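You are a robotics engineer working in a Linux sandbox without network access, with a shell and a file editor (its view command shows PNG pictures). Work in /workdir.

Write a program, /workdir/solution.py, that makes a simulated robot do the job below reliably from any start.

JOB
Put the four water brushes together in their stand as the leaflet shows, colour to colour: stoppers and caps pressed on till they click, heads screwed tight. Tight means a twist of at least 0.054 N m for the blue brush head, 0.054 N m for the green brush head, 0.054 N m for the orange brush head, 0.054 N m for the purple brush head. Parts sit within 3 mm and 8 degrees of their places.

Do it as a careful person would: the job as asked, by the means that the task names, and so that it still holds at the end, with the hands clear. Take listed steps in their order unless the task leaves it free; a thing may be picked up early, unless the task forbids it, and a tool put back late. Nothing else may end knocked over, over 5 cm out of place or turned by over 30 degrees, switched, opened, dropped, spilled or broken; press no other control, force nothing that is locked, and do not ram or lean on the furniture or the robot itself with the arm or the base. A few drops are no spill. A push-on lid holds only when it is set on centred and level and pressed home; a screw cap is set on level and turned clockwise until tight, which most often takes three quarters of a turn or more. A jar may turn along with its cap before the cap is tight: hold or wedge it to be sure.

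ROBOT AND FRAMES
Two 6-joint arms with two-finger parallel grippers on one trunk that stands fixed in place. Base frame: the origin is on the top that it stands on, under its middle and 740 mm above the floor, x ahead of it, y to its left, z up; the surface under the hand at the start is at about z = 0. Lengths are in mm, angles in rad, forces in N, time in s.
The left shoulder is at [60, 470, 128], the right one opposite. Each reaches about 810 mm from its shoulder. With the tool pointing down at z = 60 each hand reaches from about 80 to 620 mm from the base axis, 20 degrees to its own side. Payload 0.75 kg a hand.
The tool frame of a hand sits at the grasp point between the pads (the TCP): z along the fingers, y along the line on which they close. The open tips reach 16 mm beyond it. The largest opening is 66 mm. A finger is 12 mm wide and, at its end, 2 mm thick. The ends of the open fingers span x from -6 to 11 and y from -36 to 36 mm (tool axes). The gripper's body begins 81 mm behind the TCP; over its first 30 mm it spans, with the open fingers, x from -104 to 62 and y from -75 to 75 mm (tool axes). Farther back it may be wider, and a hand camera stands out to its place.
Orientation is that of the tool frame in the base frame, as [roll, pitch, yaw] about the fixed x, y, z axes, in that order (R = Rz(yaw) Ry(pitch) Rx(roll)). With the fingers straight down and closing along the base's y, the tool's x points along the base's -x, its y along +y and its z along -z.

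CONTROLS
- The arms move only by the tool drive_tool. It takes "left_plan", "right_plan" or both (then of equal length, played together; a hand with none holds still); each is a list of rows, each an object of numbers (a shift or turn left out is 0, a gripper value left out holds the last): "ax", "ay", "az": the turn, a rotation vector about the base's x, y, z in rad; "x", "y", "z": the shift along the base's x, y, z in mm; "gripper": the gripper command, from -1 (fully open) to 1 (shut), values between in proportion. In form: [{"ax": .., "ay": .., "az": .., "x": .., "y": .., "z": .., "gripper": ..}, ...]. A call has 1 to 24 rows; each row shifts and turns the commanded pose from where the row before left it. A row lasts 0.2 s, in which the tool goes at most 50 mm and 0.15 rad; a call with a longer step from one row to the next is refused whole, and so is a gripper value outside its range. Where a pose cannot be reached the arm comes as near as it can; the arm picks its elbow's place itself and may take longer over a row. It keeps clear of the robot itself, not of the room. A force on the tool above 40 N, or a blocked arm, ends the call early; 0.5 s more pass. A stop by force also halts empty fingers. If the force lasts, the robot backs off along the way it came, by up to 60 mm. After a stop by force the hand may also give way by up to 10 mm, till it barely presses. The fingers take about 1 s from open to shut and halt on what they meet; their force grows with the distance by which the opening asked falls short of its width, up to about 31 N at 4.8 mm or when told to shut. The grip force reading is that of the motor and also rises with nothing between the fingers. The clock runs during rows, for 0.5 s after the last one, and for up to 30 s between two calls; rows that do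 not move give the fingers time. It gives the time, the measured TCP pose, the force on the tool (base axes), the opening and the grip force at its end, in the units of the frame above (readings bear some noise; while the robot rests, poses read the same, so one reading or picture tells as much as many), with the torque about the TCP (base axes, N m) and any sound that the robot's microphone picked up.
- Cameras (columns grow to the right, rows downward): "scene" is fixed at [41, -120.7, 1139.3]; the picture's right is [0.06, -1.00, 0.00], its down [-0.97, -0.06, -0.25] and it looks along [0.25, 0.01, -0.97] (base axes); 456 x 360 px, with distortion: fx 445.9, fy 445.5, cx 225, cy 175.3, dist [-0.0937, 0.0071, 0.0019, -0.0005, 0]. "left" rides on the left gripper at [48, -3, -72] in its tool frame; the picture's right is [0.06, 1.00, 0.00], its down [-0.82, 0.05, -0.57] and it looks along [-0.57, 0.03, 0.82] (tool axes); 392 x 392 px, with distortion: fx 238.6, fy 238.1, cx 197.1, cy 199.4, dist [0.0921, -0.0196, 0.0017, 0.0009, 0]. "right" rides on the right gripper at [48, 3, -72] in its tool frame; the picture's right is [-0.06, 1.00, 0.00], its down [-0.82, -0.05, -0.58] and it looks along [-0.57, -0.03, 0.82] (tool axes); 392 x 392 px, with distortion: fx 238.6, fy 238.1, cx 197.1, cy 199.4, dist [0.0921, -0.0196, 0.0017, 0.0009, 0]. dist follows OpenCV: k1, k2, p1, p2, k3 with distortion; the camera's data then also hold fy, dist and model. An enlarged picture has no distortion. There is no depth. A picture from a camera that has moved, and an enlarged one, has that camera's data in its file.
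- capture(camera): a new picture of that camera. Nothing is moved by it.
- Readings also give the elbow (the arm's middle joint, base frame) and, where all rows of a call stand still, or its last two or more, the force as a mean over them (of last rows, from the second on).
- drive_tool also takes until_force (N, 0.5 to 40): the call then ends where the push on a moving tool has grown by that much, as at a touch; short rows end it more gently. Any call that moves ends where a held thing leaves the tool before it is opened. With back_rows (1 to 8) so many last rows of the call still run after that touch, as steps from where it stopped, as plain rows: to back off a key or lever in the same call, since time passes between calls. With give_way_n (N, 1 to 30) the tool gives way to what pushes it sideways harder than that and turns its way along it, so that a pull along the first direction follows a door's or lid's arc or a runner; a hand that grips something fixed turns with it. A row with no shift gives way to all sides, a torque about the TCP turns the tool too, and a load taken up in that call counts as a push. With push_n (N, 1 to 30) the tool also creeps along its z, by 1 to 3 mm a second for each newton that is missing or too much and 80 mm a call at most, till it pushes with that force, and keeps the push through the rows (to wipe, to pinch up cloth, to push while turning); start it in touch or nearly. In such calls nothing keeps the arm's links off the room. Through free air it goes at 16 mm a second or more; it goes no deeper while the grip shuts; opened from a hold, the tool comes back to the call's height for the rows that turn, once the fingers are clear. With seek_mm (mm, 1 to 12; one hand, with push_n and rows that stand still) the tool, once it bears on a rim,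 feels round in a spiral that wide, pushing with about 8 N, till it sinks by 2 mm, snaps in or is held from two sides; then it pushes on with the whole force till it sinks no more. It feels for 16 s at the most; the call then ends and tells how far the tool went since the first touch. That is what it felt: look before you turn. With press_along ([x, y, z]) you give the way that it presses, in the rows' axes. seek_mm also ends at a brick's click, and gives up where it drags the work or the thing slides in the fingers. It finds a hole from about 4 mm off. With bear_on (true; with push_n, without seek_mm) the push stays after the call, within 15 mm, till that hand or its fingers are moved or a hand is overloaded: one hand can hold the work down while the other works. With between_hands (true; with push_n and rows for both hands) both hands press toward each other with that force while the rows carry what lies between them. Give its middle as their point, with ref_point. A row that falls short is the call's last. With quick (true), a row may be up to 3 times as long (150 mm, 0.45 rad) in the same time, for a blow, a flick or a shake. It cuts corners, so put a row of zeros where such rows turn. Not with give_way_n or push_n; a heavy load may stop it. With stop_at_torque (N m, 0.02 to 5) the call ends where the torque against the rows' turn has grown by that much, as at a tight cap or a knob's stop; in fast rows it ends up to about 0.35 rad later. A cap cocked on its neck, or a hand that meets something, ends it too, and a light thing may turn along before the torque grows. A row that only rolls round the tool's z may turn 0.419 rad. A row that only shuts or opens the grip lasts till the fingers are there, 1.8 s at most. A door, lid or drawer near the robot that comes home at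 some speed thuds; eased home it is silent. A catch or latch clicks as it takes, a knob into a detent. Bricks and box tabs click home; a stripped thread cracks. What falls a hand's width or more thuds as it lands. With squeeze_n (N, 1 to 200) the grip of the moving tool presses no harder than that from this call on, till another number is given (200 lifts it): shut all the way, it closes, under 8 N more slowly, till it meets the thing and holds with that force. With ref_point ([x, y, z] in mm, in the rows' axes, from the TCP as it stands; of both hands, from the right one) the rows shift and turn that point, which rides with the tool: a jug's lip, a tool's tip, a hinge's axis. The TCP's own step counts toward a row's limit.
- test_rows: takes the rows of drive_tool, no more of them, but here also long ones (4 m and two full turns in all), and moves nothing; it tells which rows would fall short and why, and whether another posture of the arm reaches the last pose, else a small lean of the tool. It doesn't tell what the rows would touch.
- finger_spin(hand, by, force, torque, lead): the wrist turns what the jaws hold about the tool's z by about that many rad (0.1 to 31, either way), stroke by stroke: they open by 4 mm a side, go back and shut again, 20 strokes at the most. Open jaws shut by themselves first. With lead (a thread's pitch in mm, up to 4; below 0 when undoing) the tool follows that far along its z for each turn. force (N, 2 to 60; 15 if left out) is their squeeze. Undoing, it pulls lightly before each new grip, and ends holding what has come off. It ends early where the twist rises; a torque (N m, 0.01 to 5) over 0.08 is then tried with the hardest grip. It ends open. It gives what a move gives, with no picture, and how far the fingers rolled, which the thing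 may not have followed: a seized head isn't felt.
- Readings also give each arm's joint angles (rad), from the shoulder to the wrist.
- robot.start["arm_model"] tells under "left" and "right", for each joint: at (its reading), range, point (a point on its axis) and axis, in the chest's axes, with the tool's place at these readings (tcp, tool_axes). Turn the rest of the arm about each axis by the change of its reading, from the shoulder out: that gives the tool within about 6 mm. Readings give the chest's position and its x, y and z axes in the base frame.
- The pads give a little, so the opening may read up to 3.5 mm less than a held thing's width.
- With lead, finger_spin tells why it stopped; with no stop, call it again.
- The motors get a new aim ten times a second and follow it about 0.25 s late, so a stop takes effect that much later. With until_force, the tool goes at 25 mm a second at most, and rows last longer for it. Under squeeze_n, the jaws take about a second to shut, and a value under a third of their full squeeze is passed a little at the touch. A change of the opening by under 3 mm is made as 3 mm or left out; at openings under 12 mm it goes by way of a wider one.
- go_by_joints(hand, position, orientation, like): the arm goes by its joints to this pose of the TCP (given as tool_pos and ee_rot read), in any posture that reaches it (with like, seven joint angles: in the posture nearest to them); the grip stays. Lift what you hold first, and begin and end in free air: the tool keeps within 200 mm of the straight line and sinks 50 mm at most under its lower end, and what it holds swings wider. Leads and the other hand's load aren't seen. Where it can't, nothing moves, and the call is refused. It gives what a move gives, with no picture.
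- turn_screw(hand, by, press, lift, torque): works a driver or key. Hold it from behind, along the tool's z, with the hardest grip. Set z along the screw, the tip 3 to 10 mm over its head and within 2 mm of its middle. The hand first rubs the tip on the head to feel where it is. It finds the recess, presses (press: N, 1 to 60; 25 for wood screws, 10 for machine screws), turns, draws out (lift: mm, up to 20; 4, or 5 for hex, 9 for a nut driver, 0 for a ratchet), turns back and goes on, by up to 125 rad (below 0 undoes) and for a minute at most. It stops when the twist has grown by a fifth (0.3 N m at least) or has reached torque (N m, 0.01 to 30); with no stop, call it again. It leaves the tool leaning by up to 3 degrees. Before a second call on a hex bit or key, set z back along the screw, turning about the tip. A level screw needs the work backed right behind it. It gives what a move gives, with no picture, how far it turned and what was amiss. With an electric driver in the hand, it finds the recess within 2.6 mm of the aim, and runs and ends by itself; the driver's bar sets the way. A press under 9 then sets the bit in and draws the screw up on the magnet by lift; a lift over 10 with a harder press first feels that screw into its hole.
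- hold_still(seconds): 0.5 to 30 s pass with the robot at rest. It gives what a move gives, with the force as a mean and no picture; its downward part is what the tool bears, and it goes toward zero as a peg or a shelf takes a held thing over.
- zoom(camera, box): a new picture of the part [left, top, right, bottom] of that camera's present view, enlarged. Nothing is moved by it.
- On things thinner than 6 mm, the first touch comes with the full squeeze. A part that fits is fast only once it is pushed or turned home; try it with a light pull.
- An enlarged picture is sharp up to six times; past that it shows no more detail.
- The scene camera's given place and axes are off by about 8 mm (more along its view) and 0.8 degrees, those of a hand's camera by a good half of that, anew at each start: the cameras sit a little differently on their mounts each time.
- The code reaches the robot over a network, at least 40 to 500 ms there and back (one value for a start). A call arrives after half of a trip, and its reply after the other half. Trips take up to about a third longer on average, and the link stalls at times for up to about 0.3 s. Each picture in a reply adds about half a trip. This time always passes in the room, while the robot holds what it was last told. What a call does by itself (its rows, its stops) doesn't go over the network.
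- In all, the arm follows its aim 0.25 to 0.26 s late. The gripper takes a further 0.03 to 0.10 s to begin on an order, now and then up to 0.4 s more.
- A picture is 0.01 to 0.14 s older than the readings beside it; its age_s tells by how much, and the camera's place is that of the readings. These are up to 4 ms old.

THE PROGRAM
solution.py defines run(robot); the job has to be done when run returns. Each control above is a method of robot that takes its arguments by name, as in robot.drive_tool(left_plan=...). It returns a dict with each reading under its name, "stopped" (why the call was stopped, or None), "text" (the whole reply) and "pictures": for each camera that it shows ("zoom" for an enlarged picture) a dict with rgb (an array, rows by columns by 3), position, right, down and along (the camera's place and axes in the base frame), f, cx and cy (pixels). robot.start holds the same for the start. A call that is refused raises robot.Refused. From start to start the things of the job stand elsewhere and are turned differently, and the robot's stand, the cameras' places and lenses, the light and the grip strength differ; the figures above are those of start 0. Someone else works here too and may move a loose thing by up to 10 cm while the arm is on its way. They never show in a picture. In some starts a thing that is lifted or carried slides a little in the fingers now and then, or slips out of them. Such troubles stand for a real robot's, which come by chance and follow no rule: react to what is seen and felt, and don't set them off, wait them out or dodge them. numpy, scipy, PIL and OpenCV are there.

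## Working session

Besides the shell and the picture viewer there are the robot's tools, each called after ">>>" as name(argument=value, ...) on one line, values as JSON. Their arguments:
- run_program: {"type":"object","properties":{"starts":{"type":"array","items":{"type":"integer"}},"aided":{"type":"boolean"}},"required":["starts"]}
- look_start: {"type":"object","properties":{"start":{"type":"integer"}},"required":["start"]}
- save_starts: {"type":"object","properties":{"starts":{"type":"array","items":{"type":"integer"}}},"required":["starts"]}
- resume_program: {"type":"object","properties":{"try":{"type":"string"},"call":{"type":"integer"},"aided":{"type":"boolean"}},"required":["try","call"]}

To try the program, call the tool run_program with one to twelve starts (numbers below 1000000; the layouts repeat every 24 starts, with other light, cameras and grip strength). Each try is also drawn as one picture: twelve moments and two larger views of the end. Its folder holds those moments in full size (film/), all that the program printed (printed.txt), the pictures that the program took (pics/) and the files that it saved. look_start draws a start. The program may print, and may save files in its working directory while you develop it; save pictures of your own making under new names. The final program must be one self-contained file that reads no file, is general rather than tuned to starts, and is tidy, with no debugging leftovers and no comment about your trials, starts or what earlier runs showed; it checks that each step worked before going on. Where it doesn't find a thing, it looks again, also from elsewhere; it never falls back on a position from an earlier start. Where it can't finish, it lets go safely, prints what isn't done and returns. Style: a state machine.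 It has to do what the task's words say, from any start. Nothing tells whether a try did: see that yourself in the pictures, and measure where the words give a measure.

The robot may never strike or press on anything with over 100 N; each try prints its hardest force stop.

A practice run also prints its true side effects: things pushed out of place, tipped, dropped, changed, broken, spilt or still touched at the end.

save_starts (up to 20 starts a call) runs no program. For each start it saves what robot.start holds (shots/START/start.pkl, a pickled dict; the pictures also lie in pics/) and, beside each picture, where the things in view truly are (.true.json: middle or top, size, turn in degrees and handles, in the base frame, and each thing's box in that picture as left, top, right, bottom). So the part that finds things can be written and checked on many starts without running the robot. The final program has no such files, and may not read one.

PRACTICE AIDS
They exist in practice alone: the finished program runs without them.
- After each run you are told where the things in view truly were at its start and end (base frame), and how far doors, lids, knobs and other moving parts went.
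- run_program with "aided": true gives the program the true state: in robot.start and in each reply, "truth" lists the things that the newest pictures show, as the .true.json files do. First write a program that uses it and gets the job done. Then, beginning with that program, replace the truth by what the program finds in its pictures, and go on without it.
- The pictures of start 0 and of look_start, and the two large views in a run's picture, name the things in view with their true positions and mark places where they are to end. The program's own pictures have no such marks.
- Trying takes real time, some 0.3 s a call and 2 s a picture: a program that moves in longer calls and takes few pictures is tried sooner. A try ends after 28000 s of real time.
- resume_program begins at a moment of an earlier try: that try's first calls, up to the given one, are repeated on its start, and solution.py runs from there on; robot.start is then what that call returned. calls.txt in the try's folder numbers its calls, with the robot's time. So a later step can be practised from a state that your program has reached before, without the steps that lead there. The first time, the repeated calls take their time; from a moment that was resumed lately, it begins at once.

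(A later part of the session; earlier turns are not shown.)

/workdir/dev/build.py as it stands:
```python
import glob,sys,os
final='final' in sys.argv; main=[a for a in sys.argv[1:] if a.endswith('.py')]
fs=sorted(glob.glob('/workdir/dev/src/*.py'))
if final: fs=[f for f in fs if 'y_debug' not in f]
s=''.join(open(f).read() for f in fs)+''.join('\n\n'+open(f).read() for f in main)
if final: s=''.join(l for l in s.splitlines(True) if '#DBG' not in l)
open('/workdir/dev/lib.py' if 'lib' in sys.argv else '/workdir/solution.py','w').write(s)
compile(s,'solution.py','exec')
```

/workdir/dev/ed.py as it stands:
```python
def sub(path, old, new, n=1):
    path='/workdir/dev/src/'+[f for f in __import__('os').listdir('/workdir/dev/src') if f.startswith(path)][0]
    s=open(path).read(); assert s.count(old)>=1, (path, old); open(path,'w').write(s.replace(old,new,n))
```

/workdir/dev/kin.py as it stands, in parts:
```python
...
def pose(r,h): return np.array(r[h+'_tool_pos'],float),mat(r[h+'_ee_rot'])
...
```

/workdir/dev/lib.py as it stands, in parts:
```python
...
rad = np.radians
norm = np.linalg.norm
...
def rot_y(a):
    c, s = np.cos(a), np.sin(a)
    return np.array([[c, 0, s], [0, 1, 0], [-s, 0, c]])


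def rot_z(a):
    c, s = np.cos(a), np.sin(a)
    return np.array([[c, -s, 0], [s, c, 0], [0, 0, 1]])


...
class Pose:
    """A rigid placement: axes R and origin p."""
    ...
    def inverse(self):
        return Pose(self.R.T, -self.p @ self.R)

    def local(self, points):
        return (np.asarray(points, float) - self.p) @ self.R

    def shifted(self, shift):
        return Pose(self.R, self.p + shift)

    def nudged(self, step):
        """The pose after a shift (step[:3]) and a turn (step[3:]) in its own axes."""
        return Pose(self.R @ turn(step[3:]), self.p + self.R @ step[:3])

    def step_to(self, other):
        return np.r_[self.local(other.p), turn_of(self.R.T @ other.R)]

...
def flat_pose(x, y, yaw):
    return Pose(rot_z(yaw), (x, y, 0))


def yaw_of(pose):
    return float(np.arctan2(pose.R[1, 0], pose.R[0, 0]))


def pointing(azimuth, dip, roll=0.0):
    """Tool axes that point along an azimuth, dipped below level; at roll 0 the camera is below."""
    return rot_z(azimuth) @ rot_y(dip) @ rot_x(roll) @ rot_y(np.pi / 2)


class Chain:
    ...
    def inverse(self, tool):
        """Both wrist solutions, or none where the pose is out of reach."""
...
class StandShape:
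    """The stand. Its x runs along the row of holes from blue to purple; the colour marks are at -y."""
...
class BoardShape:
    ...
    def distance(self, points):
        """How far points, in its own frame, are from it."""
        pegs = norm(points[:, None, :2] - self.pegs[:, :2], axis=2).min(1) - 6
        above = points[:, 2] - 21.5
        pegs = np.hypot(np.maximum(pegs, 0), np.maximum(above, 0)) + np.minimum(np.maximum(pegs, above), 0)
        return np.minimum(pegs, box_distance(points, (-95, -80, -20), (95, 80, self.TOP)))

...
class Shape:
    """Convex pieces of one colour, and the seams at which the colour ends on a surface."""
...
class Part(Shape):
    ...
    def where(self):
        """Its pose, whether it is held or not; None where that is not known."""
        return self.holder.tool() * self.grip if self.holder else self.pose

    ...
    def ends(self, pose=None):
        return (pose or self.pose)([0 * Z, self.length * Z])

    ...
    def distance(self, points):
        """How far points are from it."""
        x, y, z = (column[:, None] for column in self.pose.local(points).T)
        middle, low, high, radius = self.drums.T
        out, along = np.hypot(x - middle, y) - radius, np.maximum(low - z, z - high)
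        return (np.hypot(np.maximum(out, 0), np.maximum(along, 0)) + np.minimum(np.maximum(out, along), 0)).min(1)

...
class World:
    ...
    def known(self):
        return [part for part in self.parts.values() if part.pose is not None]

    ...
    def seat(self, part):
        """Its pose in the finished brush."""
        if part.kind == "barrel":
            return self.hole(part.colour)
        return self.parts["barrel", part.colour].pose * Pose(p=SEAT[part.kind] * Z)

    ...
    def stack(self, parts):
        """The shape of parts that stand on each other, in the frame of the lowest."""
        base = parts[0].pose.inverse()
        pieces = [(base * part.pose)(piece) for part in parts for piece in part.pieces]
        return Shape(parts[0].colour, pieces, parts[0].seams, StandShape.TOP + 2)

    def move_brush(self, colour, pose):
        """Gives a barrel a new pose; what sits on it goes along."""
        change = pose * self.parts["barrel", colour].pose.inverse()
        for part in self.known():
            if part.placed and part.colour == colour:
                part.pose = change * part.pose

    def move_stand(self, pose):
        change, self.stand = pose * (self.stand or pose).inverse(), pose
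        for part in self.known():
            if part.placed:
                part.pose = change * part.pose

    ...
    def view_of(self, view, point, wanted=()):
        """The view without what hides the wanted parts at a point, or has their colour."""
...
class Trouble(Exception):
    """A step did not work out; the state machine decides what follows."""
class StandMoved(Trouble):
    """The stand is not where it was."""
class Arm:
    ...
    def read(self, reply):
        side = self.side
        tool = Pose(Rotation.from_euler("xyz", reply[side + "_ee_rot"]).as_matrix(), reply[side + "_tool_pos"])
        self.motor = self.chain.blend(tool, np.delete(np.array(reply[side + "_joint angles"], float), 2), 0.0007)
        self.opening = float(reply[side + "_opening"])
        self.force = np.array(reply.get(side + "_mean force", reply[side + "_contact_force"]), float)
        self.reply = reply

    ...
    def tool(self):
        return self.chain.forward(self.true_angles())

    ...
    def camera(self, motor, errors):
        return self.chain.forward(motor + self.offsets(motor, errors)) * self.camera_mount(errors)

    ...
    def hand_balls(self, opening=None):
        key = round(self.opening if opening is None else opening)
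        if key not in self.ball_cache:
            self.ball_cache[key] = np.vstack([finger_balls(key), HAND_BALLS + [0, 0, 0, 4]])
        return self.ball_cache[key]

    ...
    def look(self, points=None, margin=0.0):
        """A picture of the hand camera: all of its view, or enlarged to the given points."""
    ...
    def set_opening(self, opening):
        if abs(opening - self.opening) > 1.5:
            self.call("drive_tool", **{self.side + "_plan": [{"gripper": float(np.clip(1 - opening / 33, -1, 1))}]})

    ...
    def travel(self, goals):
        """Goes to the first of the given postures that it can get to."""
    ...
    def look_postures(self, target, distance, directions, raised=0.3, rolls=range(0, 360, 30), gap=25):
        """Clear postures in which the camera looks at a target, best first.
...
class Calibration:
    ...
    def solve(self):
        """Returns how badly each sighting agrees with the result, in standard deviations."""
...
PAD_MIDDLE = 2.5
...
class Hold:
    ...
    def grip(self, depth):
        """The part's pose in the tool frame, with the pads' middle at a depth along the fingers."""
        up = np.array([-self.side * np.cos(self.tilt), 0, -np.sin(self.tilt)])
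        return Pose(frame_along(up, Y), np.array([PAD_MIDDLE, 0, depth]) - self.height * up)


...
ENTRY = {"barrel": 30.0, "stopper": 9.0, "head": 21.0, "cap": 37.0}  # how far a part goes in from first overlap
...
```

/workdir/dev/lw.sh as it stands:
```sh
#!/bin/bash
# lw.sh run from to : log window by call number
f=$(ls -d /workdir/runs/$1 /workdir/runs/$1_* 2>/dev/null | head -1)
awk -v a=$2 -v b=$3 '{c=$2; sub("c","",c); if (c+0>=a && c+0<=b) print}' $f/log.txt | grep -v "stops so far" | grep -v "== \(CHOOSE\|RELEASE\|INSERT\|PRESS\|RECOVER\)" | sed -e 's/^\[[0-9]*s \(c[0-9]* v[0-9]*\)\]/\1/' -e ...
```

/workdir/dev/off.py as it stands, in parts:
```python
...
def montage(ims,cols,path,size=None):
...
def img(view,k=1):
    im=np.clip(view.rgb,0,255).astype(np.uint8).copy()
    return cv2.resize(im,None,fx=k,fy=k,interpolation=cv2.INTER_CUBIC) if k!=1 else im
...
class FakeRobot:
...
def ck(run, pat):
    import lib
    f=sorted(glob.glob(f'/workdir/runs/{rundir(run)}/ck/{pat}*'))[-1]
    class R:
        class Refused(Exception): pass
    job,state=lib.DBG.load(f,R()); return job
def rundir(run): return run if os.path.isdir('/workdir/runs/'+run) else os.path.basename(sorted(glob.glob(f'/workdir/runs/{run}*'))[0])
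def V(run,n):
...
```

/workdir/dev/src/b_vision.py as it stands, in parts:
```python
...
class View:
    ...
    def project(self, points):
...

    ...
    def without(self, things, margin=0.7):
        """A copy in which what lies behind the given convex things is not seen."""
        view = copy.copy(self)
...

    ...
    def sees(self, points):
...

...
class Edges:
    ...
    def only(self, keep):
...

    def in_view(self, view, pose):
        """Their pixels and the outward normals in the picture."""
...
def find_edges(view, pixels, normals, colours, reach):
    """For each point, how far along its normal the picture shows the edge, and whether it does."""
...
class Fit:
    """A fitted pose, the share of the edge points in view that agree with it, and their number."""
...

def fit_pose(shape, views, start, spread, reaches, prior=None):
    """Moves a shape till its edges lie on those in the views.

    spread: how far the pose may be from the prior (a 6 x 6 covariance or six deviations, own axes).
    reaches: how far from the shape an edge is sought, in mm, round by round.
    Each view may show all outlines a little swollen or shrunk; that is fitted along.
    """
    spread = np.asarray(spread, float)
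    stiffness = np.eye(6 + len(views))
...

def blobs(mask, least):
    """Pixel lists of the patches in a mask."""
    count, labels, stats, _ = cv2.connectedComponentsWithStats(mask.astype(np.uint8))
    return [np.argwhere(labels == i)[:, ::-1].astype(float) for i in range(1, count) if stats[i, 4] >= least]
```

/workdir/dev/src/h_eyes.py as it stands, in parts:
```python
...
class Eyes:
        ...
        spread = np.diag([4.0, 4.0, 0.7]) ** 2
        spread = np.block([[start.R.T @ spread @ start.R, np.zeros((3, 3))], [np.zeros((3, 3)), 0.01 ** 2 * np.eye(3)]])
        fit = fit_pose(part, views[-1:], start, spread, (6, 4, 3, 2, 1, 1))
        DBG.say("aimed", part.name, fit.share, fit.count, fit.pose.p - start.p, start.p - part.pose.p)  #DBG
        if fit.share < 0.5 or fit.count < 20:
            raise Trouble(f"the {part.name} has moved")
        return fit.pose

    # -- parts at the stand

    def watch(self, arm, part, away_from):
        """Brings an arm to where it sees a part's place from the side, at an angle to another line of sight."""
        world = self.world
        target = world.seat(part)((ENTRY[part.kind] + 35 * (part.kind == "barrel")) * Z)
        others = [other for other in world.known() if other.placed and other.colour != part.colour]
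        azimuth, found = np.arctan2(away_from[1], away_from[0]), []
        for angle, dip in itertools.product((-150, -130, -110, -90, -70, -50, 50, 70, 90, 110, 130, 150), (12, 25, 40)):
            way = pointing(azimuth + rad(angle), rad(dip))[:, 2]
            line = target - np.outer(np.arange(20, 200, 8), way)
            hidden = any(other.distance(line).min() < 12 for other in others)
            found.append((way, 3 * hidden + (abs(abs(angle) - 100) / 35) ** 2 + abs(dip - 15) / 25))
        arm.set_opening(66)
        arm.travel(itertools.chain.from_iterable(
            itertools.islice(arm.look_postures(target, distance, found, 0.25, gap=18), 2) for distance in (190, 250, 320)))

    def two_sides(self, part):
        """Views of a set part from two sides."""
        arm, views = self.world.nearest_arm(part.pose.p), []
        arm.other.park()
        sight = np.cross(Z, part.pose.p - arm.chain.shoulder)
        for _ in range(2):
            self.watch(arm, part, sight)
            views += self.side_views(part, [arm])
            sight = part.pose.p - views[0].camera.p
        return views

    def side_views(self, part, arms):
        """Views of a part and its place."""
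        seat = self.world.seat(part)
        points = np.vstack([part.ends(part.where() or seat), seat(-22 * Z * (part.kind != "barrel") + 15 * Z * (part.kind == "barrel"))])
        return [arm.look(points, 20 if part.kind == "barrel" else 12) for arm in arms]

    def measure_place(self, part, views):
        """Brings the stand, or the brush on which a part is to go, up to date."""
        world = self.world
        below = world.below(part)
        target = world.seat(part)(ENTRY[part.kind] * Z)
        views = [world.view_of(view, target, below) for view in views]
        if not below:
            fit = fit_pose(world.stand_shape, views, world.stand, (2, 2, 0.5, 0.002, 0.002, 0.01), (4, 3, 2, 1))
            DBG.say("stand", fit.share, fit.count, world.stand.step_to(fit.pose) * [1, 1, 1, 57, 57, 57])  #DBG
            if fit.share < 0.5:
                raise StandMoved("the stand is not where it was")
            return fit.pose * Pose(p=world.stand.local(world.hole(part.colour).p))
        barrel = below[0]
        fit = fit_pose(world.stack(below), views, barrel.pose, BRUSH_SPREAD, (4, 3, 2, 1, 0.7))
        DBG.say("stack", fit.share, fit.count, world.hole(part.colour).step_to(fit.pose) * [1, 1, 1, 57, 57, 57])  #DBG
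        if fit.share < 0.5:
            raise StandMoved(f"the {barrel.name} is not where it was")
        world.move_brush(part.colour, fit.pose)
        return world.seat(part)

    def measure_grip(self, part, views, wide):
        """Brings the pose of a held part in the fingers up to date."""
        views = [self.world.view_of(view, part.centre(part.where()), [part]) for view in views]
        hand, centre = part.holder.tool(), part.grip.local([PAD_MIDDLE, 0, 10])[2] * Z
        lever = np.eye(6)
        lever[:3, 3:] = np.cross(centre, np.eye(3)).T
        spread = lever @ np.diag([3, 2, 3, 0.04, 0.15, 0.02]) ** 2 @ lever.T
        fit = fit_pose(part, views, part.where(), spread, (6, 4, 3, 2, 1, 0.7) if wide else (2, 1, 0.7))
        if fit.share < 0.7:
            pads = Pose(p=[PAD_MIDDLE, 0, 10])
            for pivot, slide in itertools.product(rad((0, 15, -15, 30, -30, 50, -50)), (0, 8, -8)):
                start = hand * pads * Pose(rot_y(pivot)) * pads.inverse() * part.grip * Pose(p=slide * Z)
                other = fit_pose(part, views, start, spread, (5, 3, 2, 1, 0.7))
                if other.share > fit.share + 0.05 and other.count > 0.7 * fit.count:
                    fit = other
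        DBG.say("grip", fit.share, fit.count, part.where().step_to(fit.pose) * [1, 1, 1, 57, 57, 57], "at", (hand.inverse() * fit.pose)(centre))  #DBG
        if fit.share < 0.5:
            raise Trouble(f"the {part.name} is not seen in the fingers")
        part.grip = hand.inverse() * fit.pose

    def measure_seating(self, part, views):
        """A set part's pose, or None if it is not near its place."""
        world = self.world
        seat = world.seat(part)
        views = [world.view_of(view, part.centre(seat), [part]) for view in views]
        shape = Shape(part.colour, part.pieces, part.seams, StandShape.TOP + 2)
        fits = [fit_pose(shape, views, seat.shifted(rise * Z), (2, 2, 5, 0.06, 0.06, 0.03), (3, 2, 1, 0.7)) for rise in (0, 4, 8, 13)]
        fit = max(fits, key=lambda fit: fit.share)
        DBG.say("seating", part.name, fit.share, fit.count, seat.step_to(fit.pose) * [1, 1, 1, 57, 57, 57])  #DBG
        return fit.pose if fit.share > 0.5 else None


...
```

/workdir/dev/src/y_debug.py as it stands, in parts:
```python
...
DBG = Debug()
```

>>> resume_program(try="024_start10", call=282, aided=true)

```text
start 10: the program crashed; ended at 396 s after 9 calls; force stops 0; side effects: none; picture: runs/025_start10/film.png
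truly, at the start (base frame, mm): brush stand middle [334.0, -25.0, 23.0], turned -91.0 degrees; blue brush barrel middle [300.0, 202.0, 8.0], turned -76.0 degrees; green brush barrel middle [270.0, 321.0, 8.0], turned -85.0 degrees; orange brush barrel middle [388.0, 141.0, 8.0], turned -82.0 degrees; purple brush barrel middle [428.0, 242.0, 8.0], turned -81.0 degrees; blue stopper middle [188.0, -110.0, 6.0], turned -156.0 degrees; blue brush head middle [393.0, -426.0, 10.0], turned -6.0 degrees; blue brush cap middle [217.0, -217.0, 9.0], turned -5.0 degrees; green stopper middle [151.0, -259.0, 6.0], turned 93.0 degrees; green brush head middle [234.0, -421.0, 10.0], turned -80.0 degrees; green brush cap middle [233.0, -158.0, 9.0], turned -123.0 degrees; orange stopper middle [151.0, -330.0, 6.0], turned -62.0 degrees; orange brush head middle [232.0, 47.0, 8.0], turned 83.0 degrees; orange brush cap middle [279.0, -440.0, 9.0], turned -100.0 degrees; purple stopper middle [427.0, -122.0, 6.0], turned 114.0 degrees; purple brush head middle [451.0, -86.0, 8.0], turned 150.0 degrees
truly, at the end (base frame, mm): brush stand middle [334.0, -25.0, 23.0], turned -91.0 degrees; blue brush barrel middle [339.0, 65.0, 65.0], turned -91.0 degrees; green brush barrel middle [339.0, 5.0, 65.0], turned -90.0 degrees; orange brush barrel middle [284.0, 210.0, 8.0], turned -91.0 degrees; purple brush barrel middle [347.0, -74.0, 54.0], turned -8.0 degrees; blue stopper middle [188.0, -110.0, 6.0], turned -156.0 degrees; blue brush cap middle [217.0, -217.0, 9.0], turned -5.0 degrees; green stopper middle [151.0, -259.0, 6.0], turned 93.0 degrees; green brush head middle [234.0, -421.0, 10.0], turned -80.0 degrees; green brush cap middle [233.0, -158.0, 9.0], turned -123.0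 degrees; orange stopper middle [151.0, -330.0, 6.0], turned -62.0 degrees; orange brush head middle [232.0, 47.0, 8.0], turned 83.0 degrees; purple stopper middle [427.0, -122.0, 6.0], turned 114.0 degrees; purple brush head middle [451.0, -86.0, 8.0], turned 150.0 degrees; purple brush cap middle [219.0, -47.0, 9.0], turned -158.0 degrees; peg board middle [340.0, -275.0, 11.0], turned -90.0 degrees
Traceback (most recent call last):
  File "solution.py", line 2265, in run
    DBG.launch(robot); return  #DBG
    ~~~~~~~~~~^^^^^^^
  File "solution.py", line 1935, in launch
    try: globals().get('MAIN', Job.run)(job, state)
         ~~~~~~~~~~~~~~~~~~~~~~~~~~~~~~^^^^^^^^^^^^
  File "solution.py", line 2284, in MAIN
    job.release(); job.check()
                   ~~~~~~~~~^^
  File "solution.py", line 2155, in check
    raise Trouble(f"the {part.name} is not in its place")
<run_path>.Trouble: the purple barrel is not in its place
```

```bash
cd /workdir/dev && W=420 ./lw.sh 025 0 2000; ./lw.sh 024_start4 296 313 | grep -v "=="; ./lw.sh 024_start3 350 366 | grep -v "=="
```

```text
c283 v72 stage [ 1.14 0.66 29.74] [ 0.7 1.6 -0.5]
c285 v72 reply drive_tool left ['the left tool went since the first touch: [0.7, 1.1, -0.8]']
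c285 v72 seek [ 3.98 3.42 29.23] [-0.58 0.46 9.76] 388.50 [ 3.97 4.31 -177.41]
c286 v72 stage [ 4.93 3.89 29.35] [-1.7 2.3 18.4]
c291 v74 seating purple barrel 0.06 12 [ 4.01 -0.7 4.57 0.75 -1.24 0.18]
c291 v74 CRASH Traceback (most recent call last):
 File "solution.py", line 1935, in launch
 try: globals().get('MAIN', Job.run)(job, state)
 ~~~~~~~~~~~~~~~~~~~~~~~~~~~~~~^^^^^^^^^^^^
 File "solution.py", line 2284, in MAIN
 job.release(); job.check()
 ~~~~~~~~~^^
 File "solution.py", line 2155, in check
 raise Trouble(f"the {part.name} is not in its place")
<run_path>.Trouble: the purple barrel is not in its place

c301 v72 grip 0.67 61 [ 0.41 1.04 -0.04 1.99 -0.98 0.01] at [ 1.9 0.12 11.14]
c301 v72 stack 0.79 107 [-0.39 0.2 -0.18 0.11 0.49 -0.51]
c301 v72 miss [ 0.32 -0.79 -8.11] 2.30
c302 v72 settled [-0.22 0.21 -0.05] 1
c303 v72 stage 2.00 [-0.56 -0.89 2.81] [0.8 1. 3.7] 10.60
c304 v72 press 12 [-0.59 -0.91 2.01] [3.1 2.76 9.5 ] 10.60
c305 v72 press 20 [-1. -1.33 1.73] [ 7.24 5.7 14.97] 10.60
c306 v72 press 28 [-1.59 -1.53 1.61] [ 0.76 0.93 18.02] 10.60
c307 v72 reply drive_tool right ['heard: snap'] None
c307 v72 press 36 [-1.51 -0.95 0.99] [-1.36 -0.98 22.75] heard: snap 10.60
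c312 v74 stack 0.82 102 [-0.73 0.12 -0.3 0.32 -0.03 -1.53]
c312 v74 seating blue stopper 0.49 38 [ 0.19 -1.61 0.9 -6.19 -0.23 0.04]
c312 v74 TROUBLE: the blue stopper is not in its place
c352 v82 grip 0.88 46 [-1.65 -0.48 -0.09 1.81 0.3 0.06] at [ 3.92 -1.56 12.66]
c352 v82 stack 0.82 56 [-0.12 -2. -0.94 -0.9 0.26 -3.77]
c352 v82 miss [ 0.15 -2.59 -10.65] 2.53
c355 v82 settled [-0.02 0.38 0.11] 3
c356 v82 stage 2.00 [-0.22 2.5 9.75] [-0.4 0.9 7.7] 10.50
c358 v82 TROUBLE: the green stopper is caught on a rim
c361 v84 grip 0.77 46 [-3.81 -0.21 1.73 0.97 -4.06 -0.02] at [ 5.28 -6.58 11.22]
c361 v84 stack 0.63 52 [-1.71 -2.14 0.8 -1.28 -1.02 -5.15]
c361 v84 miss [-0.39 0.57 -8.02] 2.96
c362 v84 settled [ 0.19 -0.02 0.5 ] 1
c363 v84 stage 2.00 [-1.06 2.11 9.89] [1.2 2.9 7.1] 10.50
c365 v84 TROUBLE: the green stopper is caught on a rim
```

```bash
cd /workdir/dev && cat > t1.py <<'EOF'
from off import *
np.set_printoptions(precision=2,suppress=True,linewidth=200)
v=V('024_start10',72); print([t for t in v.d['truth'] if 'purple brush barrel' in t['name'] or 'stand' in t['name']])
job=ck('024_start10','0282_INSERT'); p=job.part; print(p.ends(p.where()).mean(0), job.seat.p, job.world.stand.p, job.plan.hold.tilt, job.plan.hold.height)
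ims=[]
for r,ns in (('024_start3',(81,82,83,84)),('024_start4',(71,72,73,74))):
    for n in ns: ims.append(img(V(r,n)))
montage(ims,4,'/workdir/my/m.png',340)
EOF
python3 t1.py
```

```text
[{'name': 'brush stand', 'centre': [334.0, -25.0, 23.0], 'size': [250.0, 90.0, 46.0], 'yaw': -91.0, 'tilt': 0, 'foot_top_z': [0.0, 46.0]}, {'name': 'purple brush barrel', 'centre': [337.0, -116.0, 106.0], 'size': [21.0, 16.0, 97.0], 'yaw': -91.0, 'tilt': 0, 'foot_top_z': [58.0, 155.0]}]
[ 338.29 -115.91   97.35] [ 337.84 -115.74   16.07] [338.94 -25.13   0.  ] 0.3839724354387525 50
```

View /workdir/my/m.png

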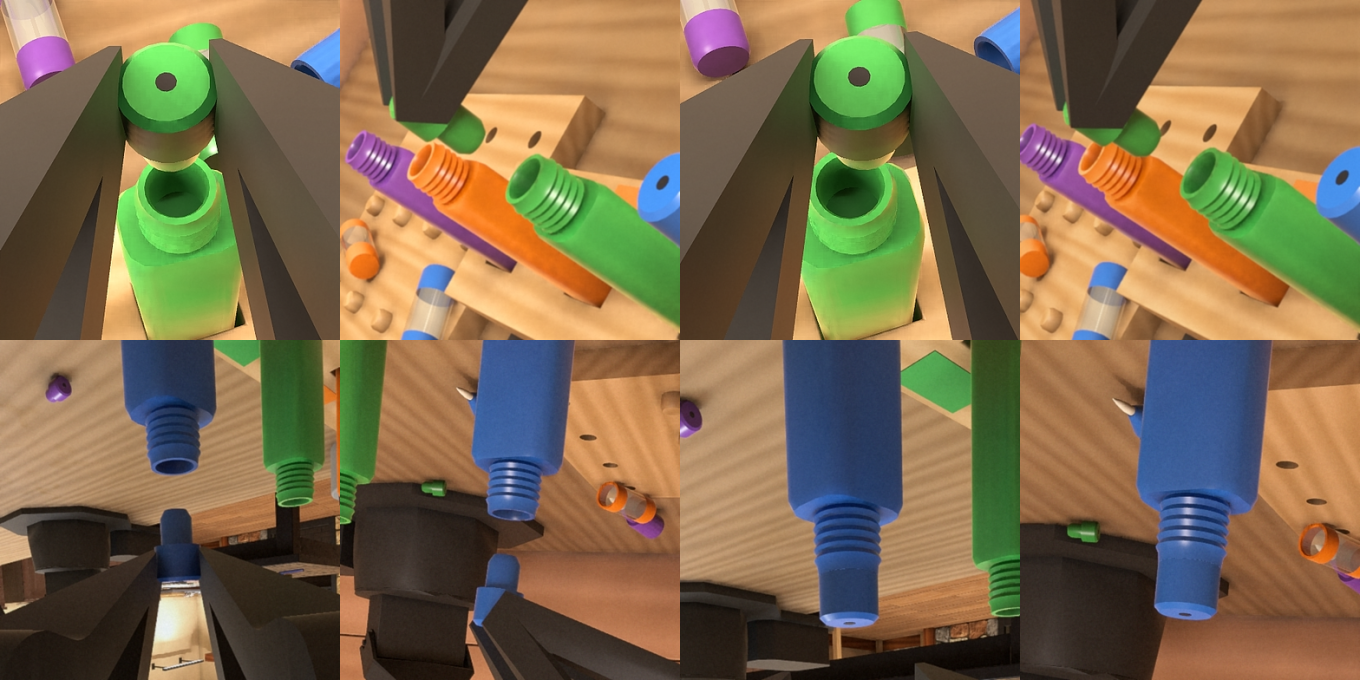

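```bash
cd /workdir/dev && grep -n "purple cap" ../runs/024_start5/log.txt | head -3 | cut -c1-60; ./lw.sh 024_start5 1030 1092 | grep -v "noted\|height\|aimed" | cut -c1-130 | head -44; ./lw.sh 024_start7 640 700 | grep "twist\|sweep\|seating" | cut -c1-150
```

```text
66:[243s c185 v52] measured purple cap 0.98 102 [183.55  -4.
610:[1520s c993 v202] == INSPECT purple cap (real 1538 cpu 4
611:[1528s c998 v203] noted ['purple cap'] unknown [] leads 
c1031 v209 == CHECK purple cap
c1031 v209 stack 0.64 71 [-0.6 -0.84 -1.73 -0.09 0.06 -3.24]
c1031 v209 seating purple cap 0.80 123 [ 0.15 -0.19 2.12 0.23 -0.13 -0.1 ]
c1031 v209 truth [258.11 -95.93 150.09]
c1031 v209 == PUSH_HOME purple cap
c1039 v209 press 12 [ 0.08 -0.06 -1.94] [1.68 3.22 7.31] 0.00
c1040 v209 press 20 [-0.71 0.59 -2.39] [0.36 0. 9.32] 0.00
c1041 v209 press 28 [-0.2 0.51 -2.52] [-2.34 -4.44 13.42] 0.00
c1042 v209 press 36 [-0.56 -0.11 -2.47] [ 0.91 0.82 19.37] 0.00
c1043 v209 press 44 [-0.8 0.83 -2.51] [-2.24 -6.19 21.17] 0.00
c1044 v209 press 52 [-1.25 -0.12 -2.83] [-0.29 -1.02 27.54] 0.00
c1045 v209 press 60 [-1.14 0.44 -2.83] [-1.66 -5.15 31.47] 0.00
c1046 v209 press 68 [-1.46 -0.01 -2.92] [ 0.64 0.3 36.59] 0.00
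c1048 v209 == CHECK purple cap
c1055 v211 stack 0.82 84 [-0.29 -0.76 -0.17 -0.1 0.19 -4.71]
c1055 v211 seating purple cap 0.73 90 [ 0.14 -0.16 0.38 0.34 0.11 0.02]
c1055 v211 truth [257.43 -96.03 149.91]
c1055 v211 == PUSH_HOME purple cap
c1060 v211 press 12 [ 0.71 1.51 -1.79] [-2.21 -3.62 3.16] 0.00
c1061 v211 press 20 [ 0.27 0.49 -1.76] [-1.64 -2.13 8.23] 0.00
c1062 v211 press 28 [-0.15 0.63 -1.89] [ 1.08 2.78 16.35] 0.00
c1063 v211 press 36 [-0.15 0.7 -1.98] [-3.01 -5.48 17.05] 0.00
c1064 v211 press 44 [-0.74 0.48 -2.3 ] [ 2.81 3.54 27. ] 0.00
c1065 v211 press 52 [-0.73 0.48 -2.51] [ 0.1 -0.32 30.36] 0.00
c1066 v211 press 60 [-0.22 0.81 -2.62] [-2.61 -6.24 31.23] 0.00
c1067 v211 press 68 [ 0.08 0.53 -1.8 ] [-1. -2.2 1.2] 0.00
c1069 v211 == CHECK purple cap
c1076 v213 stack 0.79 81 [-0.36 -0.76 -0.07 -0.03 0.2 -5.34]
c1076 v213 seating purple cap 0.73 91 [ 0.14 -0.17 0.22 0.18 0.07 0.3 ]
c1076 v213 truth [257.48 -95.92 149.85]
c1076 v213 == PUSH_HOME purple cap
c1081 v213 press 12 [ 0.51 0.68 -1.77] [1.57 2.65 6.28] 0.00
c1082 v213 press 20 [ 0.6 0.96 -2.05] [-1.64 -3.58 8.09] 0.00
c1083 v213 press 28 [ 0.35 1.17 -2.18] [-1.01 -1.88 13.56] 0.00
c1084 v213 press 36 [ 0.04 0.51 -2.17] [-0.09 -0.07 18.67] 0.00
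c1085 v213 press 44 [-0.11 0.27 -2.43] [-1.16 -2.19 22.35] 0.00
c1086 v213 press 52 [-0.08 0.26 -2.5 ] [-1.41 -2.03 26.77] 0.00
c1087 v213 press 60 [-0.19 0.27 -2.66] [-1.65 -4.26 30.24] 0.00
c1088 v213 press 68 [ 0.21 0.52 -1.75] [-1.8 -2.3 0.5] 0.00
c1090 v213 == CHECK purple cap
c642 v129 twist 5.20 None [0.09, 0.19, 0.1] 17.90 [-0.54 0.35 27.68]
c649 v129 twist 3.78 stopped in row 18 (left hand): the torque grew by the amount asked; the commanded pose is now the measured one [-0.17, -0.16, -0.
c656 v129 twist 1.19 stopped in row 7 (left hand): the held thing left the tool; the commanded pose is now the measured one [-0.06, -0.15, -0.04] 0.00
c663 v129 twist 1.44 stopped in row 7 (left hand): the held thing left the tool; the commanded pose is now the measured one [-0.07, -0.12, -0.15] 0.00
c670 v129 twist 0.78 stopped in row 5 (left hand): the torque grew by the amount asked; the commanded pose is now the measured one [-0.13, -0.15, -0.0
c676 v129 twist 1.18 stopped in row 7 (left hand): the held thing left the tool; the commanded pose is now the measured one [-0.03, -0.15, -0.12] 0.00
c684 v129 twist 0.60 stopped in row 4 (left hand): the torque grew by the amount asked; the commanded pose is now the measured one [-0.07, -0.2, -0.15
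c692 v129 twist 0.69 stopped in row 5 (left hand): the torque grew by the amount asked; the commanded pose is now the measured one [-0.16, -0.11, 0.04
```

```bash
cd /workdir/dev && cat > tw.py <<'EOF'
import sys,re,glob
for d in sorted(glob.glob(f'/workdir/runs/{sys.argv[1]}*'),key=lambda d:int(d.split('start')[1])):
    cur=None
    for l in open(d+'/log.txt'):
        if '== SCREW' in l: cur=[d.split('_')[-1][5:],l.split('SCREW ')[1][:2]]
        elif cur and '] twist' in l:
            a=float(l.split('twist ')[1].split()[0]); m=re.findall(r'\[([^\[\]]*,[^\[\]]*)\]',l)[0].split(',')[2]
            k='T' if 'torque' in l else 'L' if 'left the' in l else 'F' if 'stopped' in l else ''
            cur.append(f'{a:.1f}{k}({float(m):.2f})'.replace('0.','.'))
        elif cur and ('] seating' in l or 'TROUBLE' in l):
            print(' '.join(cur), '|', l.split('[')[-1].split()[2] if 'seating' in l else 'TROUBLE'); cur=None
EOF
python3 tw.py 024 | cut -c1-190
```

```text
1 bl 5.2(.14) 5.2(.12) 5.2(.15) 5.0T(-.09) .5T(-.02) | 0.17
1 gr 5.2(.12) 5.2(.16) 5.2(.14) 3.9T(-.05) .2T(-.10) | -1.55
2 gr 5.2(.11) 5.2(.12) 5.2(.10) 4.6L(-.04) 1.5L(-.06) .7T(.00) 1.1L(-.07) .6T(.00) .2T(-.08) | 0.28
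2 or 5.2(.13) 5.2(.14) 5.2(.07) 3.8T(-.05) .7T(.02) | 0.02
3 bl 5.2(.11) 5.2(.11) 5.2(.13) 3.5T(-.03) .3T(-.05) | -0.23
3 gr 5.2(.12) 5.2(.12) 5.2(.15) 3.6T(-.08) .3T(-.06) | -0.56
3 or 5.2(.14) 5.2(.14) 5.2(.15) 3.8T(-.03) .5T(-.02) | 0.3
3 pu 5.2(.11) 5.2(.14) 5.2(.10) 3.7T(-.04) .7T(.04) | 0.14
4 or 5.2(.10) 5.2(.11) 5.2(.10) 3.7T(-.08) .7T(-.10) | 0.01
4 pu 5.2(.09) 5.2(.09) 5.2(.09) 3.7T(-.05) .3T(-.05) | 0.43
5 bl 5.2(.10) 5.2(.14) 5.2(.11) 4.1T(-.09) .4T(-.08) | 0.4
5 pu 5.2(.14) 5.2(.12) 5.2(.10) 3.6T(-.15) .4T(-.07) | 0.26
5 gr 5.2(.11) 5.2(.11) 5.2(.13) 4.0T(-.04) 1.2(.22) 1.6L(-.03) .3T(-.14) .2T(-.12) | 0.29
6 bl 5.2(.17) 5.2(.17) 5.2(.15) 3.5T(-.01) .5T(.07) | -0.24
6 pu 5.2(.15) 5.2(.12) 5.2(.13) 3.8T(-.07) .9T(-.07) | 0.4
7 bl 5.2(.19) 5.2(.11) 5.2(.13) 3.6T(-.06) .6T(-.07) | 0.16
7 gr 5.2(.08) 5.2(.09) 5.2(.10) 3.8T(-.03) 1.2L(-.04) 1.4L(-.15) .8T(-.04) 1.2L(-.12) .6T(-.15) .7T(.04) | 0.1
7 or 5.2(.17) 5.2(.15) 5.2(.12) 4.1T(-.02) 1.1L(-.12) .3T(-.09) .4T(-.13) | 0.3
7 pu 5.2(.14) 5.2(.12) 5.2(.11) 3.7T(-.09) 1.2(.24) .6T(-.06) .6T(-.05) | 0.29
8 bl 5.2(.12) 5.2(.08) 5.2(.10) 4.7L(-.10) | TROUBLE
8 bl 1.4L(-.10) .4T(-.10) .4T(-.07) | -0.26
8 gr 5.2(.11) 5.2(.10) 5.2(.10) 3.9T(-.09) .2T(-.11) | -1.07
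8 or 5.2(.12) 5.2(.13) 5.2(.10) 3.9T(-.05) 1.2L(-.11) .9T(-.08) .3T(-.08) | 0.03
8 pu 5.2(.13) 5.2(.11) 5.2(.14) 3.7T(-.06) .7T(.00) | -0.01
9 bl 5.2(.14) 5.2(.13) 5.2(.13) 4.0T(-.02) .3T(-.10) | 0.7
9 gr 5.2(.15) 5.2(.13) 5.2(.17) 3.8T(-.04) 1.2L(-.07) .7T(-.08) 1.2L(-.08) .3T(-.13) 1.2L(.00) .8T(-.06) .2T(-.10) | -0.02
9 or 5.2(.11) 5.2(.15) 5.2(.12) 3.9T(-.11) .2T(-.09) | 0.22
9 pu 5.2(.12) 5.2(.15) 5.2(.21) 3.9T(-.06) .3T(-.11) | -1.3
10 bl 5.2(.13) 5.2(.11) 5.2(.11) 4.8L(-.12) 1.3L(-.12) .7T(.01) .7T(-.01) | 0.02
10 gr 5.2(.15) 5.2(.12) 5.2(.18) 3.7T(-.05) 1.2(.16) .6T(-.08) 1.0L(-.13) .6T(-.02) .2T(-.08) | -0.26
10 pu 5.2(.14) 5.2(.14) 5.2(.13) 4.0T(-.08) 1.2L(-.05) 1.6L(-.11) .3T(-.13) .3T(-.07) | 0.01
11 gr 5.2(.17) 5.2(.14) 5.2(.15) 3.7T(-.06) .6T(-.07) | 0.23
11 or 5.2(.17) 5.2(.16) 5.2(.20) 3.7T(-.03) .5T(-.11) | 0.42
11 pu 5.2(.09) 5.2(.12) 5.2(.09) 3.6T(-.02) .4T(-.08) | 1.2
12 bl 5.2(.18) 5.2(.15) 5.2(.18) 3.8T(-.06) .2T(-.16) | TROUBLE
12 gr 5.2(.18) 5.2(.13) 5.2(.11) 4.1T(-.14) 1.2L(.05) .4T(-.09) 1.2L(.06) .3T(-.07) .4T(-.12) | -0.2
12 pu 5.2(.14) 5.2(.12) 5.2(.13) 4.0T(-.10) .3T(-.13) | 0.17
```

```bash
cd /workdir/dev
cat > /tmp/e1.py <<'EOF'
from ed import sub
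s=open('src/b_vision.py').read()
a=s.index('def fit_pose('); b=s.index('def blobs(')
s=s[:a]+'''class Body:
    """A shape to be fitted: the views of it, the pose to start from, and how far it may be from a prior
    pose (a 6 x 6 covariance or six deviations, in its own axes)."""

    def __init__(self, shape, views, start, spread, prior=None):
        spread = np.asarray(spread, float)
        self.shape, self.views, self.start, self.prior = shape, views, start, prior or start
        self.stiffness = np.linalg.inv(spread) if spread.ndim == 2 else np.diag(spread ** -2.0)


def edge_equations(shape, view, pose, reach):
    """How many edge points are in view, and for those that are found: their slopes against the pose, a
    sideways shift of the camera and a swelling of the outline, their misses, and the width allowed."""
    edges = shape.edges(view, pose)
    if len(edges.points):
        edges = edges.only(view.sees(pose(edges.points)[None])[0])
    if len(edges.points) == 0:
        return 0, np.zeros((0, 11))
    scale = view.scale(pose(edges.points.mean(0)))
    pixels, normals = edges.in_view(view, pose)
    found, good = find_edges(view, pixels, normals, edges.colours, max(2.0, reach * scale))
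    steps = np.diag([0.01] * 3 + [1e-4] * 3)
    slopes = [((view.project(pose.nudged(s)(edges.points)) - pixels) * normals).sum(1) / s.sum() for s in steps]
    swell, width = (np.full(len(found), v) for v in (0.25 + 0.05 * scale, max(0.45, 0.22 * reach * scale)))
    return len(found), np.column_stack([*slopes, -scale * normals, swell, found, width])[good] / (0.8 + 0.08 * scale)


def fit_together(bodies, reaches, slacks):
    """Moves shapes till their edges lie on those in the same views; returns a fit for each.

    reaches: how far from a shape an edge is sought, in mm, round by round.
    slacks: for each view, how far its camera may be off sideways; that is fitted along.
    """
    n, poses, fits = 6 * len(bodies), [body.start for body in bodies], []
    stiffness, errors = np.eye(n + 3 * len(slacks)), np.zeros((len(slacks), 3))
    for i, body in enumerate(bodies):
        stiffness[6 * i:6 * i + 6, 6 * i:6 * i + 6] = body.stiffness
    for reach in reaches:
        blocks, totals = [], np.zeros(len(bodies))
        for (i, body), (k, slack) in itertools.product(enumerate(bodies), enumerate(slacks)):
            view = copy.copy(body.views[k])
            view.camera = view.camera.shifted(view.camera.R[:, :2] @ errors[k, :2] * slack)
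            count, rows = edge_equations(body.shape, view, poses[i], reach)
            block = np.zeros((len(rows), len(stiffness) + 3))
            block[:, 6 * i:6 * i + 6], block[:, n + 3 * k:n + 3 * k + 3] = rows[:, :6], rows[:, 6:9] * [slack, slack, 1]
            block[:, -3:-1], block[:, -1] = rows[:, 9:], i
            blocks.append(block)
            totals[i] += count
        table = np.vstack(blocks)
        if len(table) < 8:
            return [Fit(pose) for pose in poses]
        J, (miss, width, owner) = table[:, :-3], table[:, -3:].T
        pull = np.concatenate([pose.step_to(body.prior) for pose, body in zip(poses, bodies)] + [-errors.ravel()])
        step = np.zeros(len(pull))
        for widen in (3, 2, 1.4, 1, 1, 1):
            weight = 1 / (1 + ((miss - J @ step) / (widen * width)) ** 2) ** 1.5
            information = J.T @ (J * weight[:, None])
            step = np.linalg.solve(information + stiffness, J.T @ (weight * miss) + stiffness @ pull)
        errors += step[n:].reshape(-1, 3) * [1, 1, 0]
        poses = [pose.nudged(step[6 * i:6 * i + 6]) for i, pose in enumerate(poses)]
        counts = np.bincount(owner[np.abs(miss - J @ step) < 1.0].astype(int), minlength=len(bodies))
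        fits = [Fit(pose, count / max(total, 1), count, information[:6, :6]) for pose, count, total in zip(poses, counts, totals)]
        DBG.slack = errors[:, :2] * np.array(slacks)[:, None]  #DBG
    return fits


def fit_pose(shape, views, start, spread, reaches):
    """Fits one shape; the last view counts as exact."""
    return fit_together([Body(shape, views, start, spread)], reaches, [1.0] * (len(views) - 1) + [0.0])[0]


'''+s[b:]
open('src/b_vision.py','w').write(s)

s=open('src/h_eyes.py').read()
a=s.index('    # -- parts at the stand')
s=s[:a]+'''    # -- parts at the stand

    def watch(self, arm, part, earlier):
        """Brings an arm to where it sees a part's place from the side, across the lines of sight from earlier points."""
        world, found = self.world, []
        target = world.seat(part)((ENTRY[part.kind] + 8) * Z)
        others = [other for other in world.known() if other.placed and other.colour != part.colour]
        hand = arm.other.hand_balls()
        hand = np.column_stack([arm.other.tool()(hand[:, :3]), hand[:, 3]])
        for azimuth, dip in itertools.product(rad(np.arange(0, 360, 15)), (12, 25, 40)):
            way = pointing(azimuth, rad(dip))[:, 2]
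            across = min(abs(np.sin(azimuth - np.arctan2(*(target - point)[1::-1]))) for point in earlier)
            line = target - np.outer(np.arange(24, 200, 8), way)
            hidden = (any(other.distance(line).min() < 10 for other in others)
                      or (norm(line[:, None] - hand[:, :3], axis=2) - hand[:, 3]).min() < 5)
            if across > 0.45:
                found.append((way, 4 * hidden + 4 * (1 - across) + abs(dip - (35 if part.kind == "barrel" else 12)) / 20))
        arm.set_opening(66)
        arm.travel(itertools.chain.from_iterable(
            itertools.islice(arm.look_postures(target, distance, found, 0.25, gap=18), 2) for distance in (190, 250, 320)))

    def side_view(self, arm, part):
        """A view of a part and its place."""
        seat = self.world.seat(part)
        points = np.vstack([part.ends(part.where() or seat), seat((15 if part.kind == "barrel" else -22) * Z)])
        return arm.look(points, 20 if part.kind == "barrel" else 12)

    def two_sides(self, arm, part, earlier):
        """Views of a part and its place from two sides, or from as many as the arm can get to."""
        views = []
        for _ in range(2):
            try:
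                self.watch(arm, part, [views[0].camera.p if views else earlier])
            except Trouble:
                if not views:
                    raise
                break
            views.append(self.side_view(arm, part))
        return views

    def place_body(self, part, views):
        """What a part goes into or onto: the stand, or the lower parts of its brush."""
        world, below = self.world, self.world.below(part)
        views = [world.view_of(view, world.seat(part)(ENTRY[part.kind] * Z), below) for view in views]
        if not below:
            brushes = [corners for other in world.parts.values() if other.holder or other.placed
                       for corners in other.corners(other.where())]
            views = [view.without(brushes, 1.5) for view in views]
            return Body(world.stand_shape, views, world.stand, (2, 2, 1, 0.002, 0.002, 0.01))
        barrel = below[0]
        upright = Pose(rot_z(yaw_of(barrel.pose)), barrel.ends()[1] - barrel.length * Z)
        return Body(world.stack(below), views, barrel.pose, (2, 2, 1, 0.01, 0.01, 0.04), upright)

    def take_place(self, part, fit):
        """Brings the stand, or a part's brush, up to date with a fit; returns the part's seat."""
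        world = self.world
        if fit.share < 0.45:
            raise StandMoved(f"the place of the {part.name} is not where it was")
        if part.kind != "barrel":
            world.move_brush(part.colour, fit.pose)
            return world.seat(part)
        world.move_stand(flat_pose(*fit.pose.p[:2], yaw_of(fit.pose)))
        return world.seat(part).shifted(fit.pose.p[2] * Z)

    def measure_held(self, part, views):
        """Brings a held part's pose in the fingers up to date, and returns its seat; the first view is the holder's."""
        hand, pads = part.holder.tool(), Pose(p=[PAD_MIDDLE, 0, 10])
        centre = part.grip.local(pads.p)[2] * Z
        prior = hand * part.grip.shifted(-part.grip(centre)[1] * Y)
        lever = np.eye(6)
        lever[:3, 3:] = np.cross(centre, np.eye(3)).T
        spread = lever @ np.diag([0.7, 3, 3, 0.15, 0.03, 0.02]) ** 2 @ lever.T
        masked = [self.world.view_of(view, part.centre(prior), [part]) for view in views]
        slacks, best = [0.0] + [1.5] * (len(views) - 1), None
        for pivot, slide in itertools.product(rad((0, 15, -15, 30, -30, 50, -50)), (0, 8, -8)):
            start = hand * pads * Pose(rot_y(pivot)) * pads.inverse() * hand.inverse() * prior * Pose(p=slide * Z)
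            fit = fit_together([Body(part, masked, start, spread)], (5, 3, 2, 1), slacks)[0]
            if best is None or (fit.share > best.share + 0.05 and fit.count > 0.7 * best.count):
                best = fit
            if best.share > 0.7:
                break
        part.grip = hand.inverse() * best.pose if best.share > 0.45 else part.grip
        bodies = [Body(part, masked, part.where(), spread), self.place_body(part, views)]
        held, place = fit_together(bodies, (5, 3.5, 2, 1, 0.7), slacks)
        DBG.say("held", held.share, held.count, prior.step_to(held.pose) * [1, 1, 1, 57, 57, 57], "place", place.share, place.count, bodies[1].start.step_to(place.pose) * [1, 1, 1, 57, 57, 57], "slack", DBG.slack[1:].ravel())  #DBG
        if held.share < 0.45:
            raise Trouble(f"the {part.name} is not seen in the fingers")
        part.grip = hand.inverse() * held.pose
        return self.take_place(part, place)

    def measure_set(self, part, views):
        """A set part's seat, and its pose or None if it is not near that."""
        world = self.world
        seat, slacks = world.seat(part), [1.0] * len(views)
        part.pose = seat
        masked = [world.view_of(view, part.centre(), [part]) for view in views]
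        shape, place = Shape(part.colour, part.pieces, part.seams, StandShape.TOP + 2), self.place_body(part, views)
        options = [fit_together([Body(shape, masked, seat.shifted(rise * Z), (2, 2, 5, 0.04, 0.04, 0.03)), place],
                                (4, 3, 2, 1, 0.7), slacks) for rise in (0, 5, 11)]
        own, place = max(options, key=lambda fits: fits[0].share + fits[1].share)
        DBG.say("seating", part.name, own.share, own.count, "place", place.share, place.count)  #DBG
        seat = self.take_place(part, place) if own.share < 0.45 or place.share > 0.45 else seat
        DBG.say("sits", seat.step_to(own.pose) * [1, 1, 1, 57, 57, 57])  #DBG
        return seat, own.pose if own.share > 0.45 else None
'''
open('src/h_eyes.py','w').write(s)
EOF
PYTHONPATH=. python3 /tmp/e1.py; python3 build.py lib; cat >> off.py <<'EOF'
def posed(run,n,job):
    v=V(run,n); v.arm=job.world.arms[v.side=='right']; return v
def say_here():
    def say(*a):
        with np.printoptions(precision=1, suppress=True, linewidth=200): print(' '.join(f'{x:.2f}' if isinstance(x, float) else str(x) for x in a).replace('  ',' ').replace('  ',' '))
    DBG.say=say
def ck_views(run,pat):
    f=sorted(glob.glob(f'/workdir/runs/{rundir(run)}/ck/{pat}*'))[-1]; job=ck(run,pat); return job, DBG.n
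EOF
cat > t1.py <<'EOF'
from off import *
import re
say_here()
def at_view(job,views):
    for v in views: v.arm.motor=v.motor; v.arm.opening=v.d['opening']
for s,c in ((10,'0198_RECOVER'),(10,'0282_INSERT'),(7,'0205_INSERT'),(3,'0355_INSERT'),(3,'0362_INSERT'),(1,'0641_RECOVER'),(3,'0840_RECOVER'),(6,'0633_RECOVER'),(6,'0855_RECOVER'),(7,'1071_RECOVER'),(11,'0126_RECOVER'),(8,'0896_RECOVER'),(6,'0319_RECOVER')):
    run=f'024_start{s}'; job,n=ck_views(run,c); vs=[posed(run,k,job) for k in (n-1,n)]; at_view(job,vs); print(s,c,job.part.name,n,end=' ')
    try: job.eyes.measure_held(job.part,vs)
    except Trouble as t: print('   ',t)
for s,c in ((4,'0312_CHECK'),(5,'1031_CHECK'),(5,'0895_CHECK'),(6,'1018_CHECK'),(12,'0496_CHECK')):
    run=f'024_start{s}'
    try: job,n=ck_views(run,c)
    except IndexError: job,n=ck_views(run,c[:4]+'_RECOVER')
    vs=[posed(run,k,job) for k in (n-1,n)]; at_view(job,vs); print(s,c,n,end=' ')
    try: job.eyes.measure_set(job.part,vs)
    except Trouble as t: print('   ',t)
EOF
python3 t1.py
```

```text
10 0198_RECOVER orange barrel 53 held 0.92 188 [-0. -0.5 0.2 -0. 0.1 -0.4] place 1.00 16 [ 0.3 0.1 0.1 -0. 0. 0.1] slack [-0.2 0.4]
10 0282_INSERT purple barrel 72 held 0.84 168 [ 0.1 -0.6 0.7 -0.1 0. 0.1] place 0.88 52 [ 0.2 0.2 0.7 -0. 0. 0.3] slack [-0. 0.9]
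7 0205_INSERT orange barrel 54 held 0.89 183 [ 0.1 -1.3 0.6 0. -0. -0.2] place 0.94 46 [-0.6 0.8 -0. -0. -0. -0. ] slack [-1.2 0.7]
3 0355_INSERT green stopper 82 held 0.98 50 [ 0.1 1.4 -0.5 0.2 -0.1 0. ] place 0.88 60 [ 0.1 1.7 0.3 0.3 -0.1 -1.6] slack [-0.9 1. ]
3 0362_INSERT green stopper 84 held 0.81 43 [ 1.1 3.4 -3.1 -0.8 0.3 -0. ] place 0.67 50 [-1.4 3. 0.3 0.2 1.1 -1.1] slack [-1.8 2.2]
1 0641_RECOVER blue cap 134 held 0.58 73 [ 2. 0.6 -0.3 4. -2.6 -0.6] place 0.94 80 [-0.4 -0.8 -1.2 0. -0.1 -0.6] slack [1.1 1.3]
3 0840_RECOVER blue cap 153 held 0.66 103 [ 2.6 -1.2 0.7 -2. -4.8 -0. ] place 0.93 91 [-0.1 0.7 1.4 -0.1 -0.4 0.2] slack [-0.5 1.2]
6 0633_RECOVER blue stopper 150 held 0.35 31 [ 0. -1.3 1.4 -4.1 -0.1 -0. ] place 0.63 89 [-0.7 -1.1 -0.3 -0.4 0.2 -0.1] slack [0.3 0.7]
    the blue stopper is not seen in the fingers
6 0855_RECOVER blue head 193 held 0.60 80 [-1.1 -1.2 -0.5 0.6 1.5 0. ] place 0.63 95 [ 2.2 0.9 0. 0.1 -1.5 -2. ] slack [0.9 0.4]
7 1071_RECOVER purple cap 185 held 0.91 123 [-2.7 -2.4 0.7 -1.6 5.9 -0. ] place 0.80 98 [-1.2 2. 0.8 -0.2 0.6 -1. ] slack [-1.6 1.9]
11 0126_RECOVER blue barrel 37 held 0.49 80 [ 0.1 -1. 0.2 -0.4 0.1 0.2] place 0.99 166 [-0.3 0.7 -0.1 -0. 0. 0.1] slack [-0.2 -1.8]
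8 0896_RECOVER orange head 171 held 0.95 99 [0.2 0.9 0.1 0.2 0.1 0. ] place 0.96 133 [ 0.9 5. 0.3 -0.5 -0.3 0. ] slack [0.4 0.7]
6 0319_RECOVER green barrel 86 held 0.79 155 [-0.2 -0.5 0. -0.1 -0. -0.4] place 0.33 16 [0.6 0.7 0.1 0. 0. 0. ] slack [-0.4 0.2]
    the place of the green barrel is not where it was
4 0312_CHECK 74 seating blue stopper 0.94 73 place 0.90 112
sits [0. 0.1 0.2 0.5 0.3 0.2]
5 1031_CHECK 209 seating purple cap 0.85 123 place 0.66 75
sits [ 0.2 -0.2 1.9 0.3 0. -0.1]
5 0895_CHECK 176 seating blue cap 0.78 104 place 0.45 42
sits [ 0. -0.8 -0.3 0.5 0.5 -0.1]
6 1018_CHECK 215 seating blue cap 0.66 93 place 0.42 53
sits [-1.6 0.5 -0. -1.5 -1.6 -0.1]
12 0496_CHECK 117 seating blue head 0.74 112 place 0.43 29
sits [-1.7 0.7 1.6 -0.7 0.4 0. ]
```

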